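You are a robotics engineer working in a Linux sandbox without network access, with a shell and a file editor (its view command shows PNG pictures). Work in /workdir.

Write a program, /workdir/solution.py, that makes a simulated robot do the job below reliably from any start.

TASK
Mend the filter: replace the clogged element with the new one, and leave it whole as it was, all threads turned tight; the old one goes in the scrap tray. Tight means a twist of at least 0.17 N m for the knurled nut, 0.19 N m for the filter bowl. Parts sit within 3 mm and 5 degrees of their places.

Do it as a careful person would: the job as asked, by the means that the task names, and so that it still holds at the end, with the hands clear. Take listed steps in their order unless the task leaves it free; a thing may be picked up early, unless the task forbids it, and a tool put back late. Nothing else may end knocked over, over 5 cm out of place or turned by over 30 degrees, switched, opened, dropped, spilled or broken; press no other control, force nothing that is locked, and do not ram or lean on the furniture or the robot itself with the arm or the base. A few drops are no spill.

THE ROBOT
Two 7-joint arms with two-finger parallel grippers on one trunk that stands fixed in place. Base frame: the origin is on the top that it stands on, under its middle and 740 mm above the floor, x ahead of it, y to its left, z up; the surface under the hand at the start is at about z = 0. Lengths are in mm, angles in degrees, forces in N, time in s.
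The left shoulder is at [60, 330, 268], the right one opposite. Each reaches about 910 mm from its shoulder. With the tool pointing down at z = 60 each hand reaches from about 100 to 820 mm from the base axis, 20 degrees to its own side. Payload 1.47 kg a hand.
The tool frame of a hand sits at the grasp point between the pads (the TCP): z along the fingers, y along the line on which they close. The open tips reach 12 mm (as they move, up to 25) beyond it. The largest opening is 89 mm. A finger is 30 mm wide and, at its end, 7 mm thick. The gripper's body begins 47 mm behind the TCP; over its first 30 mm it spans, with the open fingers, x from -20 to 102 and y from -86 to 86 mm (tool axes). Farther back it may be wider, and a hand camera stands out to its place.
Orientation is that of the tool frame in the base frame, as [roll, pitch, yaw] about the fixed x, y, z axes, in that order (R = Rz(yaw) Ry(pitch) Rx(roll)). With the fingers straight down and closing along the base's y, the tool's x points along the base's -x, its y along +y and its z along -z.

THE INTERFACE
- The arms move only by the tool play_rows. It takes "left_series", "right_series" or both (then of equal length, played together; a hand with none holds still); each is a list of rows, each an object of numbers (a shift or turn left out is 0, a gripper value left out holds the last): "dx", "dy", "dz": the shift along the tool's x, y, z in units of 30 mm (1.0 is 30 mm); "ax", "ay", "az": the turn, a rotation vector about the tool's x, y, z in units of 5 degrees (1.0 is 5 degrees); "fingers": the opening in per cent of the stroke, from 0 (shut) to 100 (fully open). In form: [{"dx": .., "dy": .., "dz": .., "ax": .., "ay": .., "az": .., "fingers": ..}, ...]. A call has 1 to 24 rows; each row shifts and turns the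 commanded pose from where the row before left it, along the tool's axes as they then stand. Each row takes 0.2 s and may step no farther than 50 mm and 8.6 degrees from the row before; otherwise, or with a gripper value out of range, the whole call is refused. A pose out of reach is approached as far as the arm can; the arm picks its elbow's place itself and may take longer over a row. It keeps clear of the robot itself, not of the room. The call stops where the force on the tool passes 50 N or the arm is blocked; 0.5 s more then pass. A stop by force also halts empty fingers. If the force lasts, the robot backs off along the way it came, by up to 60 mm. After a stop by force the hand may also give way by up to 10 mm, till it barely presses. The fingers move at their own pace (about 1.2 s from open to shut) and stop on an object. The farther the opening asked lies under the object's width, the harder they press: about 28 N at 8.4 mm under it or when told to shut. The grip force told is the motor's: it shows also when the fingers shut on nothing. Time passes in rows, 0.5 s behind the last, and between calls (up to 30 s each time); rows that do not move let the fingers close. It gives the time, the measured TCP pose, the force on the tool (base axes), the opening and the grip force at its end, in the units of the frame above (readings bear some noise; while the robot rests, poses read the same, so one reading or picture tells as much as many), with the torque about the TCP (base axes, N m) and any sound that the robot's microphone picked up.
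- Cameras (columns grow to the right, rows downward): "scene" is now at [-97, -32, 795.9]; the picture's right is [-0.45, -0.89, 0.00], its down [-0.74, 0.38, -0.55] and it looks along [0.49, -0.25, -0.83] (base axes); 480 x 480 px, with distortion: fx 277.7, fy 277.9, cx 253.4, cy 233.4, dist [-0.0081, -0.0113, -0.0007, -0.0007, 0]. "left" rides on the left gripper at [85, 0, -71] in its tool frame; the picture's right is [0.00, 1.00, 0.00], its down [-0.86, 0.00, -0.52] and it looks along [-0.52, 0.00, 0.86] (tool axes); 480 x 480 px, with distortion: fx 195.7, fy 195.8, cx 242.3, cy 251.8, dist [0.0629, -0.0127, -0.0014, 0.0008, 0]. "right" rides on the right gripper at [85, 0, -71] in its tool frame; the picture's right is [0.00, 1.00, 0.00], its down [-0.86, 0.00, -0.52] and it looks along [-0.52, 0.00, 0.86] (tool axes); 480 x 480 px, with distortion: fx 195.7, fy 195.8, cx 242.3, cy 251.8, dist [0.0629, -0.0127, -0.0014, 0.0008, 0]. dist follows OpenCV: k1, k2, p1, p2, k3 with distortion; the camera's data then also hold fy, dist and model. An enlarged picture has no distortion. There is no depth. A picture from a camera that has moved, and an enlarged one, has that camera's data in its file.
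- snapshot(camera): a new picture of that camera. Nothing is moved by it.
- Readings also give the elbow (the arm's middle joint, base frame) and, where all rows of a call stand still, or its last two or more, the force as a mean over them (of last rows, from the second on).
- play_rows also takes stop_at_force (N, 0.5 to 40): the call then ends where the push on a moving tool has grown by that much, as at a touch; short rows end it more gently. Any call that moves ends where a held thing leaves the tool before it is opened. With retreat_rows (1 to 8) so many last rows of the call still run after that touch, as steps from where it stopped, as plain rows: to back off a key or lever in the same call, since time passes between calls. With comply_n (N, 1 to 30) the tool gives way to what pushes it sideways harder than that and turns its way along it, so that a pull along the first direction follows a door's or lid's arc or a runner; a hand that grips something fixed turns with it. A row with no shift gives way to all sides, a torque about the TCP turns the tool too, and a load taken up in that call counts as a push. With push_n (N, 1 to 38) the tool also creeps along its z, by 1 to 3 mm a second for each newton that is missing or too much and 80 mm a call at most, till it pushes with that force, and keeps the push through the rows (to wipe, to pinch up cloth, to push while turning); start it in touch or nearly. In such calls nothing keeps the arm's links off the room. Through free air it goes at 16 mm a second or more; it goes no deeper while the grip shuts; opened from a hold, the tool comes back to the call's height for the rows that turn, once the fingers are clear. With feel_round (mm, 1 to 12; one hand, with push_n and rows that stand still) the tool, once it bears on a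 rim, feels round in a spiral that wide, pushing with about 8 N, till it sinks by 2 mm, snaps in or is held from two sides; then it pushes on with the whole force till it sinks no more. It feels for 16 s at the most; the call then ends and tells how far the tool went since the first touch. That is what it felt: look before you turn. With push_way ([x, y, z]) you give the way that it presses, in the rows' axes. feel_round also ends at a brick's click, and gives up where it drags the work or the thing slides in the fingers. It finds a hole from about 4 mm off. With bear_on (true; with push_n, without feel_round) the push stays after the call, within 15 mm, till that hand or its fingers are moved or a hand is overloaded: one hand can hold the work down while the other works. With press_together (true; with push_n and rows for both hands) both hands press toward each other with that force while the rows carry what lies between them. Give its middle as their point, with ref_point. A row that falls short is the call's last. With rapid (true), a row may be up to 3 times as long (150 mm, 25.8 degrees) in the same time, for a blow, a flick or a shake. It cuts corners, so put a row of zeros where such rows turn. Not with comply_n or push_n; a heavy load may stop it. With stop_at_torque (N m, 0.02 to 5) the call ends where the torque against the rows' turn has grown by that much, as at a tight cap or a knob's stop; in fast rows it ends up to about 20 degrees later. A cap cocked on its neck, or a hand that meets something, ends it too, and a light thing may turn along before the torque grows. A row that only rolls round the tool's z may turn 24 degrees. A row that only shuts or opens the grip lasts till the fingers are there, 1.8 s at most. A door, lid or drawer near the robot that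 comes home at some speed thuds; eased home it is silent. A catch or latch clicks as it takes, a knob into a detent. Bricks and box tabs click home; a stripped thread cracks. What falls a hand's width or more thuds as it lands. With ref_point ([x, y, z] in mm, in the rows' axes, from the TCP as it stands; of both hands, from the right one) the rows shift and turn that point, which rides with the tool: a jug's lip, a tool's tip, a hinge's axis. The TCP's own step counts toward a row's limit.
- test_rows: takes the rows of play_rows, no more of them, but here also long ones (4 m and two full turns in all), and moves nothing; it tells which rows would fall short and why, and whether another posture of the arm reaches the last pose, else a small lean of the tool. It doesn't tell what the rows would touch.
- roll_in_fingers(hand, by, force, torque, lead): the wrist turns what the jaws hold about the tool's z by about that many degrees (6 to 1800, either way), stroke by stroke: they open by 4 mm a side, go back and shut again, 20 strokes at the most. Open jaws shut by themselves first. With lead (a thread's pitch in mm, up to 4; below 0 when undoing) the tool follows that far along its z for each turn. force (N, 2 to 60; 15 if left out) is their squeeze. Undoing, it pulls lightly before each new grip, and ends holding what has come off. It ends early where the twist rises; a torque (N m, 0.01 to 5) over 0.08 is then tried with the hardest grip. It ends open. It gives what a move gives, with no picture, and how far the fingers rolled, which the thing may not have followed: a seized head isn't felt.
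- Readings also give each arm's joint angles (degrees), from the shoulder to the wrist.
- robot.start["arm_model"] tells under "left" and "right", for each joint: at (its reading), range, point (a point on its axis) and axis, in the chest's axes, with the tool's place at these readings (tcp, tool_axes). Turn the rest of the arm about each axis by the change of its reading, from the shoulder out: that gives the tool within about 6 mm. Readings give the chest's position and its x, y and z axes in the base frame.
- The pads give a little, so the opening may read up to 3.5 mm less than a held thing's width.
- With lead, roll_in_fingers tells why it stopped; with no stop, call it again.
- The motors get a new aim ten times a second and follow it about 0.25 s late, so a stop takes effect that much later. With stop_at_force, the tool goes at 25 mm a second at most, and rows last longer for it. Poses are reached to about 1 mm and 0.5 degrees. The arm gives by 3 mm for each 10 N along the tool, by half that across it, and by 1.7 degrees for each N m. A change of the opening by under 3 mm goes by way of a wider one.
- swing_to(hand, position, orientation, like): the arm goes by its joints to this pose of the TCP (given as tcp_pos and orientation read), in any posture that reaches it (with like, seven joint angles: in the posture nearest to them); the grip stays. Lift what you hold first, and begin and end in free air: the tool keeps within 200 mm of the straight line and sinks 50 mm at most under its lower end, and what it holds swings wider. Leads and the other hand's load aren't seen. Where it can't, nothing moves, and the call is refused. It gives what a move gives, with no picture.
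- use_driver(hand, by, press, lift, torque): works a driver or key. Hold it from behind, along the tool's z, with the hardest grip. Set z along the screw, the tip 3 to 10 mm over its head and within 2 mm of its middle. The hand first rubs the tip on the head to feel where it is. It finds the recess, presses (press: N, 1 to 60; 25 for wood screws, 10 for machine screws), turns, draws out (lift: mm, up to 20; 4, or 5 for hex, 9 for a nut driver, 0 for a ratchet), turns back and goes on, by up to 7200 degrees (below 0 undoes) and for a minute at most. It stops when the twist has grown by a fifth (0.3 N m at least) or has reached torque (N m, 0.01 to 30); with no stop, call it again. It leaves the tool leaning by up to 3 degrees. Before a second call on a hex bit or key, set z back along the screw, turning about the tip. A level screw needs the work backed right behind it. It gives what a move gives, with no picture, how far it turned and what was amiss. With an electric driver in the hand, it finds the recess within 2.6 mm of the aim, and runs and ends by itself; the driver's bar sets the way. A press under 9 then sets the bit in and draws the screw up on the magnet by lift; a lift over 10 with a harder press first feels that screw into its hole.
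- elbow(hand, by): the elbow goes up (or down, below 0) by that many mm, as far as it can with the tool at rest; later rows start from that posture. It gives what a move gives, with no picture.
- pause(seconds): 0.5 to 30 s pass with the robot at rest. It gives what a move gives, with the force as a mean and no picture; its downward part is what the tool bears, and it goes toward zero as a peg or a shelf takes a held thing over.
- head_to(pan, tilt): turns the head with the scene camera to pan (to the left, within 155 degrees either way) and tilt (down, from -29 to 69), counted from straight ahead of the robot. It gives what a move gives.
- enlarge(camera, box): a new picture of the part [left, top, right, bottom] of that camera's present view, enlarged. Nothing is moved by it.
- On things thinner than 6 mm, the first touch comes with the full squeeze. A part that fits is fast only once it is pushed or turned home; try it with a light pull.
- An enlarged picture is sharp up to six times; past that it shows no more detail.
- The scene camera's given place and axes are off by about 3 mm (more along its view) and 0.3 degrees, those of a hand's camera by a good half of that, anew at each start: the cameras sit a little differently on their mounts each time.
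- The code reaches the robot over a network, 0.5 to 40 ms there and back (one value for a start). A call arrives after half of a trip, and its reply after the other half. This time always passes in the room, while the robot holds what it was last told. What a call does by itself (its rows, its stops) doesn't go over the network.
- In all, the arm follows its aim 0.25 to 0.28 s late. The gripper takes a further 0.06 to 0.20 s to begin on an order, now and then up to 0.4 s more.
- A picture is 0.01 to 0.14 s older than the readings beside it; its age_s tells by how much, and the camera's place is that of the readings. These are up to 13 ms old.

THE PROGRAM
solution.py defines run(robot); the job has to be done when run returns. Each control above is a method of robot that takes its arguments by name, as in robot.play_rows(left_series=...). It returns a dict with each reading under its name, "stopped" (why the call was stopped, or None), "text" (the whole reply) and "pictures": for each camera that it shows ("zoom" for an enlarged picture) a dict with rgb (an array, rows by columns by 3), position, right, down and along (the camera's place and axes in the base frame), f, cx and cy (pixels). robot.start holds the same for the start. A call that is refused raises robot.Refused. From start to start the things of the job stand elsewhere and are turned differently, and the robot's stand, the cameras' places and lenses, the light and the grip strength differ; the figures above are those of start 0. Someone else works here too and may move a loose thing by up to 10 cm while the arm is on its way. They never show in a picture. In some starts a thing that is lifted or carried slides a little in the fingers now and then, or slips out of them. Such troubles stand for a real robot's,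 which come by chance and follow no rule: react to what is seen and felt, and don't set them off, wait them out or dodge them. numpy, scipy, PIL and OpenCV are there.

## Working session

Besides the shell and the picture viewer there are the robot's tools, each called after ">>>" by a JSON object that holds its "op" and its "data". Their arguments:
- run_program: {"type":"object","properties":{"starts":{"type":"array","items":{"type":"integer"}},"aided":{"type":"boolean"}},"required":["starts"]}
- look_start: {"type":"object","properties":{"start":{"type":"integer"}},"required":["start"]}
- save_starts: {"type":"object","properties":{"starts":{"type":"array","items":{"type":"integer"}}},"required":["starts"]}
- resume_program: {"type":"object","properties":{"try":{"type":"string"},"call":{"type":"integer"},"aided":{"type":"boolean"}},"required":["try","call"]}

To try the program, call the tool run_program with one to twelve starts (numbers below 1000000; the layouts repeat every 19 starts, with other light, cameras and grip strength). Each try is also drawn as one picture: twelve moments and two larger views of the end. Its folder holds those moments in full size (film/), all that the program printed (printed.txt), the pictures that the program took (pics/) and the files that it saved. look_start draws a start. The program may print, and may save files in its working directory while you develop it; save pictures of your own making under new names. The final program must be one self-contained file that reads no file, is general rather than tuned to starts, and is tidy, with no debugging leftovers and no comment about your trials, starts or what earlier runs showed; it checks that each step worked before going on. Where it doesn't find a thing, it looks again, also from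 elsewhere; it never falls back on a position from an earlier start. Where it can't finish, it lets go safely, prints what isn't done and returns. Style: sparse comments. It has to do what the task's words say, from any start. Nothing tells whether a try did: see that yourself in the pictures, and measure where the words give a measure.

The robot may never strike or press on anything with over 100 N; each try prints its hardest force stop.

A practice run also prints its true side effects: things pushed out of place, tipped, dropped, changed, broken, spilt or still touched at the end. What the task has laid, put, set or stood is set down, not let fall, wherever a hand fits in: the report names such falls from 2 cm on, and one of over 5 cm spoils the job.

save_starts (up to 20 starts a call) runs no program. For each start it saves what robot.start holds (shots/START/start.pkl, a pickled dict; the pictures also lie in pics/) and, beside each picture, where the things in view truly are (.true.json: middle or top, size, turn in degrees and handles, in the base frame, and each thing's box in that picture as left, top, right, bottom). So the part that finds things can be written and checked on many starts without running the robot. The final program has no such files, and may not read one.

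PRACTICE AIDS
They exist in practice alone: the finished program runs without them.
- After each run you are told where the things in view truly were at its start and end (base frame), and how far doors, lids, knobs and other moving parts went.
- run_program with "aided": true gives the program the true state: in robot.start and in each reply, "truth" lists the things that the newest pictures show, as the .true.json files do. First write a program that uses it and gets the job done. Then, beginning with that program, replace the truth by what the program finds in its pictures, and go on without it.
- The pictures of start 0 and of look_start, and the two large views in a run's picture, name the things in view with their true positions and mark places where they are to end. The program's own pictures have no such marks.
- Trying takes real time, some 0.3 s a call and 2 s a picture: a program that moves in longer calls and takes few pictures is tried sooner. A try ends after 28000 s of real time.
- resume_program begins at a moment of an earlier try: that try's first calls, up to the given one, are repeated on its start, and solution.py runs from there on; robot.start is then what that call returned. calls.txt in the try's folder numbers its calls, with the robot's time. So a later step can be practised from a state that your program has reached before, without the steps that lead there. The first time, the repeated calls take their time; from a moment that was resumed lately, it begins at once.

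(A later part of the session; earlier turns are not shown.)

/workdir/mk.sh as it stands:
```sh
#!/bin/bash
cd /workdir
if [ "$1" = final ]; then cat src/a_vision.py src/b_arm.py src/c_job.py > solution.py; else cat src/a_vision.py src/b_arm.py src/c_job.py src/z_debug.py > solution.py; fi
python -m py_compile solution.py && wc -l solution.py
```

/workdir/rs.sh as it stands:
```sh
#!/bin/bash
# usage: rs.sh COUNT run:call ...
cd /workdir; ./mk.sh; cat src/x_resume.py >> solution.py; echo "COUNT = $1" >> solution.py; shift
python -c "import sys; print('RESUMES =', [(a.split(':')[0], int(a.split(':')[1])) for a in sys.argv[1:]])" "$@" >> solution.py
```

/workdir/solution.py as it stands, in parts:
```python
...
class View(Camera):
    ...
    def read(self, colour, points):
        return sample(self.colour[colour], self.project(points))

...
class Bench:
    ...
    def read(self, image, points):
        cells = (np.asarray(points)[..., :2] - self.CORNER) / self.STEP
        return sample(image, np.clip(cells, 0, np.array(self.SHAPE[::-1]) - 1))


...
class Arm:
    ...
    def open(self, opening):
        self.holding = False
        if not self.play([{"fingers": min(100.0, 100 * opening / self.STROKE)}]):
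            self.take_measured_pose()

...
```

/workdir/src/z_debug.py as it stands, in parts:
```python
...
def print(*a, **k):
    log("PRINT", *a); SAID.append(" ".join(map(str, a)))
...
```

```bash
cd /workdir && ./rs.sh 0 044_start213:245 && cat src/x_perch.py >> solution.py && cat >> solution.py <<'E'
D, N, E_, B, O = "blue end disc", "knurled nut", "new element", "filter bowl", "clogged element"
CASES = [(D, N, (3, 2), 15, 0), (D, N, (-17, 0), 15, 0), (D, E_, (4, 0), 50, 0), (N, D, (7, 0), 9, 0), (N, "axis", (-29, 29), 34, 0),
         (D, "axis", (14, 65), 26, 0), (D, "axis", (-58, 18), 9, 0), (E_, D, (22, 0), 9, 0), (B, D, (0, 35), 9, 0), (N, D, (0, -21), 9, 0)]
E
cat > pr.py <<'E'
import sys,re
for d in sys.argv[1:]:
    L=open(d+'/log.txt').read().split('\n'); n=0; print('#',d); name=None; truth=None
    for i,l in enumerate(L):
        m=re.match(r'(\d+) ',l)
        if m: n=int(m.group(1))
        if name:
            x=re.search(r"\('%s', (\[.*?\]), (\d+)\)"%name,l)
            if x and x.groups()!=truth: 
                truth=x.groups()
                if active: print('    ',n,'truth',*truth)
        if l.startswith('DROP'): name=l[5:10]; truth=None; active=True; print(n,re.sub(r'\s+',' ',l))
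        elif name and active and l.startswith(('   best','   stance')): print('    ',n,re.sub(r'\s+',' ',l)[:90])
        elif name and active and l.startswith('   fit'): last=l
        elif name and active and l.startswith('>> grip'): print('    ',n,'grip after',re.sub(r'\s+',' ',last)[:90]); active=False
        elif l.startswith('PRINT'): print('   !',n,l[6:90]); active=True
        elif 'Error' in l: print('   !',n,l[:100])
E
```

```text
1480 solution.py
```

>>> {"op": "resume_program", "data": {"try": "044_start213", "call": 245, "aided": true}}

```text
start 213: the program ran to its end; ended at 1649 s after 824 calls; force stops 2, the hardest at 50 N; side effects: none; picture: runs/049_start213/film.png
truly, at the start (base frame, mm): new element middle [264.0, -64.0, 25.0], turned -146.0 degrees; blue end disc middle [335.0, -205.0, 89.0], turned -90.0 degrees; knurled nut middle [335.0, -205.0, 101.0], turned -90.0 degrees; filter bowl middle [335.0, -205.0, 77.0], turned -90.0 degrees; clogged element middle [335.0, -205.0, 59.0], turned -90.0 degrees; scrap tray top [325.0, -395.0, 4.0], turned -90.0 degrees; scrap tray middle [325.0, -395.0, 15.0], turned -90.0 degrees; leaflet middle [511.0, -258.0, 133.0], turned -88.0 degrees; yellow plug middle [367.0, 199.0, 6.0], turned -180.0 degrees
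truly, at the end (base frame, mm): new element middle [185.0, 96.0, 25.0], turned -144.0 degrees; blue end disc middle [225.0, 22.0, 5.0], turned -16.0 degrees; knurled nut middle [184.0, -56.0, 8.0], turned -73.0 degrees; filter bowl middle [355.0, 26.0, 43.0], turned -95.0 degrees; clogged element middle [327.0, -394.0, 29.0], turned -109.0 degrees; scrap tray top [325.0, -395.0, 4.0], turned -90.0 degrees; green plug middle [227.0, 221.0, 6.0], turned 180.0 degrees; yellow plug middle [367.0, 199.0, 6.0], turned -180.0 degrees; purple plug middle [296.0, 251.0, 7.0], turned -180.0 degrees; leaflet middle [511.0, -258.0, 133.0], turned -88.0 degrees; red plug middle [262.0, 281.0, 6.0], turned 180.0 degrees; blue plug middle [331.0, 299.0, 7.0], turned -180.0 degrees; wiring chart middle [624.0, 465.0, 133.0], turned -90.0 degrees; scrap tray middle [325.0, -395.0, 15.0], turned -90.0 degrees
retries 14 [] t 1648.7 n 1069 el -347.2
```

```bash
cd /workdir && python pr.py runs/049* | cut -c1-120
```

```text
# runs/049_start213
268 DROP blue end disc knurled nut (3, 2)
     275 truth [188.0, -53.0, 20.0] 0
     276  best level blue end disc [183. -54.4 4.5] [ 0. 0. 100.] 0.54
     276  best perched blue end disc [186.9 -52. 21.2] [ -2. -2. 100.] 0.94
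     279  stance w 30 lean 0 cost 59 open 59.0
     282 grip after  fit blue end disc [188.1 -51.8 21.2] [ -2. -2. 100.] 0.88
321 DROP blue end disc knurled nut (-17, 0)
     328 truth [160.0, -54.0, 13.0] 29
     329  best level blue end disc [156.3 -54.3 4.5] [ 0. 0. 100.] 0.56
     329  best perched blue end disc [159.5 -53.3 11.9] [-47. 6. 88.] 0.94
     332  stance w 70 lean 10 cost 69 open 59.0
     335 grip after  fit blue end disc [159.5 -53.3 11.9] [-47. 6. 88.] 0.83
   ! 345 Trying again: the part slipped out of the fingers.
     348 truth [174.0, 14.0, 5.0] 0
     349  best level blue end disc [173.5 14.4 4.5] [ 0. 0. 100.] 0.95
     352  stance w 10 lean 0 cost 5 open 59.0
     355 grip after  fit blue end disc [173.9 14. 4.5] [ 0. 0. 100.] 0.87
394 DROP blue end disc new element (4, 0)
     401 truth [267.0, -63.0, 55.0] 0
     402  best level blue end disc None None 0.0
     402  best perched blue end disc [266.4 -62.2 55.5] [ -1. -3. 100.] 0.92
     405  stance w 40 lean 0 cost 118 open 59.0
     408 grip after  fit blue end disc [266.8 -62.7 55.5] [ -2. -3. 100.] 0.83
447 DROP knurled nut blue end disc (7, 0)
     454 truth [231.0, 26.0, 17.0] 0
     455  best level knurled nut [228.1 24.2 7.5] [ 0. 0. 100.] 0.86
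     458  stance w -90 lean 0 cost 382 open 46.8
   ! 460 Trying again: the knurled nut isn't where it was.
     467  best level knurled nut [228.3 27.5 7.5] [ 0. 0. 100.] 0.89
     470  stance w 30 lean 0 cost 324 open 46.8
   ! 472 Trying again: the knurled nut isn't where it was.
     478  best level knurled nut [230.5 24.7 7.5] [ 0. 0. 100.] 0.89
     482  stance w 70 lean 0 cost 509 open 46.8
   ! 484 Trying again: the knurled nut isn't where it was.
     490  best level knurled nut [227.9 24.3 7.5] [ 0. 0. 100.] 0.85
     493  stance w 100 lean 0 cost 395 open 46.8
     496 grip after  fit knurled nut [231.1 25.5 7.5] [ 0. 0. 100.] 0.46
   ! 502 Trying again: the fingers missed the knurled nut.
     508 truth [233.0, 29.0, 17.0] 0
     509  best level knurled nut [230.7 31.4 7.5] [ 0. 0. 100.] 0.88
     512  stance w 0 lean 0 cost 855 open 46.8
   ! 514 Trying again: the knurled nut isn't where it was.
     520  best level knurled nut [232.9 28.1 7.5] [ 0. 0. 100.] 0.88
     523  stance w -130 lean 0 cost 539 open 46.8
   ! 525 Trying again: the knurled nut isn't where it was.
     532  best level knurled nut [230.5 27.6 7.5] [ 0. 0. 100.] 0.82
     535  stance w 30 lean 0 cost 2423 open 46.8
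     538 grip after  fit knurled nut [233.9 30.2 7.5] [ 0. 0. 100.] 0.47
   ! 544 Trying again: the fingers missed the knurled nut.
     550 truth [235.0, 27.0, 17.0] 0
     551  best level knurled nut [232.6 29. 7.5] [ 0. 0. 100.] 0.9
     556  stance w -130 lean 0 cost 2581 open 46.8
   ! 558 Trying again: the knurled nut isn't where it was.
     564  best level knurled nut [234.6 26.2 7.5] [ 0. 0. 100.] 0.88
     568  stance w 60 lean 0 cost 2536 open 46.8
   ! 570 Trying again: the knurled nut isn't where it was.
     576  best level knurled nut [232.6 25.7 7.5] [ 0. 0. 100.] 0.78
     576  best perched knurled nut [234.7 28.2 17.3] [ -3. 0. 100.] 0.93
     579  stance w -30 lean 0 cost 312 open 46.8
     582 grip after  fit knurled nut [234.8 27.9 17.3] [ -3. 0. 100.] 0.91
623 DROP knurled nut axis (-29, 29)
     630 truth [306.0, -175.0, 42.0] 0
     631  best level knurled nut None None 0.0
     631  best perched knurled nut [ 305.2 -174.6 41. ] [ -2. -2. 100.] 0.89
     634  stance w -100 lean 0 cost 697 open 46.8
     637 grip after  fit knurled nut [ 305.8 -175.1 41. ] [ -2. -2. 100.] 0.82
677 DROP blue end disc axis (14, 65)
     684 truth [359.0, -132.0, 6.0] 5
     685  best level blue end disc [ 358.1 -131. 4.5] [ 0. 0. 100.] 0.94
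     688  stance w -10 lean 0 cost 751 open 59.0
     691 grip after  fit blue end disc [ 358.3 -132. 4.5] [ 0. 0. 100.] 0.68
   ! 699 Trying again: the part slipped out of the fingers.
     705 truth [358.0, -128.0, 6.0] 5
     706  best level blue end disc [ 357.6 -126.4 4.5] [ 0. 0. 100.] 0.92
     709  stance w -10 lean 0 cost 445 open 59.0
     712 grip after  fit blue end disc [ 356.9 -127.7 4.5] [ 0. 0. 100.] 0.68
753 DROP blue end disc axis (-58, 18)
     760 truth [277.0, -187.0, 8.0] 12
     761  best level blue end disc [ 275.1 -186.3 4.5] [ 0. 0. 100.] 0.71
     761  best perched blue end disc [ 276.5 -185.6 8.5] [-13. 16. 98.] 0.85
     765  stance w -119 lean 10 cost 1019 open 59.0
     768 grip after  fit blue end disc [ 275.7 -185.7 8.5] [-12. 17. 98.] 0.84
   ! 774 Trying again: the part slipped out of the fingers.
     782 truth [274.0, -157.0, 5.0] 0
     783  best level blue end disc [ 274.1 -156.1 4.5] [ 0. 0. 100.] 0.93
     788  stance w -89 lean 10 cost 319 open 59.0
     791 grip after  fit blue end disc [ 273.5 -155.9 4.5] [ 0. 0. 100.] 0.8
   ! 794 Trying again: the fingers missed the blue end disc.
     800 truth [212.0, -135.0, 5.0] 0
     801  best level blue end disc [ 210.8 -135.3 4.5] [ 0. 0. 100.] 0.96
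     805  stance w 10 lean 10 cost 32 open 59.0
     808 grip after  fit blue end disc [ 212. -134.7 4.5] [ 0. 0. 100.] 0.86
   ! 822 Trying again: the part slipped out of the fingers.
     827 truth [216.0, 28.0, 5.0] 0
     828  best level blue end disc [215.5 28.8 4.5] [ 0. 0. 100.] 0.94
     831  stance w 10 lean 0 cost 0 open 59.0
     834 grip after  fit blue end disc [215.7 28.4 4.5] [ 0. 0. 100.] 0.87
873 DROP new element blue end disc (22, 0)
     880 truth [287.0, 18.0, 18.0] 90
     881  best level new element [286.4 18.8 18. ] [-99. 16. 0.] 0.85
     887  stance w -113 lean 40 cost 0 open 58.0
     890 grip after  fit new element [286.5 18.6 18. ] [-99. 16. 0.] 0.76
972 DROP filter bowl blue end disc (0, 35)
     979 truth [223.0, 60.0, 47.0] 10
     980  best level filter bowl None None 0.0
     980  best perched filter bowl None None 0.0
     981  best level filter bowl None None 0.0
     981  best perched filter bowl None None 0.0
     982  best level filter bowl None None 0.0
     982  best perched filter bowl None None 0.0
     983  best level filter bowl None None 0.0
     983  best perched filter bowl None None 0.0
     986  best level filter bowl None None 0.0
     986  best perched filter bowl [222.3 61.1 47.4] [ 1. 18. 98.] 0.77
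     989  stance w -50 lean 0 cost 12 open 78.0
     992 grip after  fit filter bowl [222.1 61. 47.4] [-0. 18. 98.] 0.7
1033 DROP knurled nut blue end disc (0, -21)
     1040 truth [225.0, 5.0, 17.0] 0
     1041  best level knurled nut [221.9 4.3 7.5] [ 0. 0. 100.] 0.77
     1041  best perched knurled nut [224.3 6.2 18.3] [ -2. 2. 100.] 0.93
     1044  stance w 10 lean 0 cost 237 open 46.8
     1047 grip after  fit knurled nut [225. 6.4 18.3] [ -2. 2. 100.] 0.92
```

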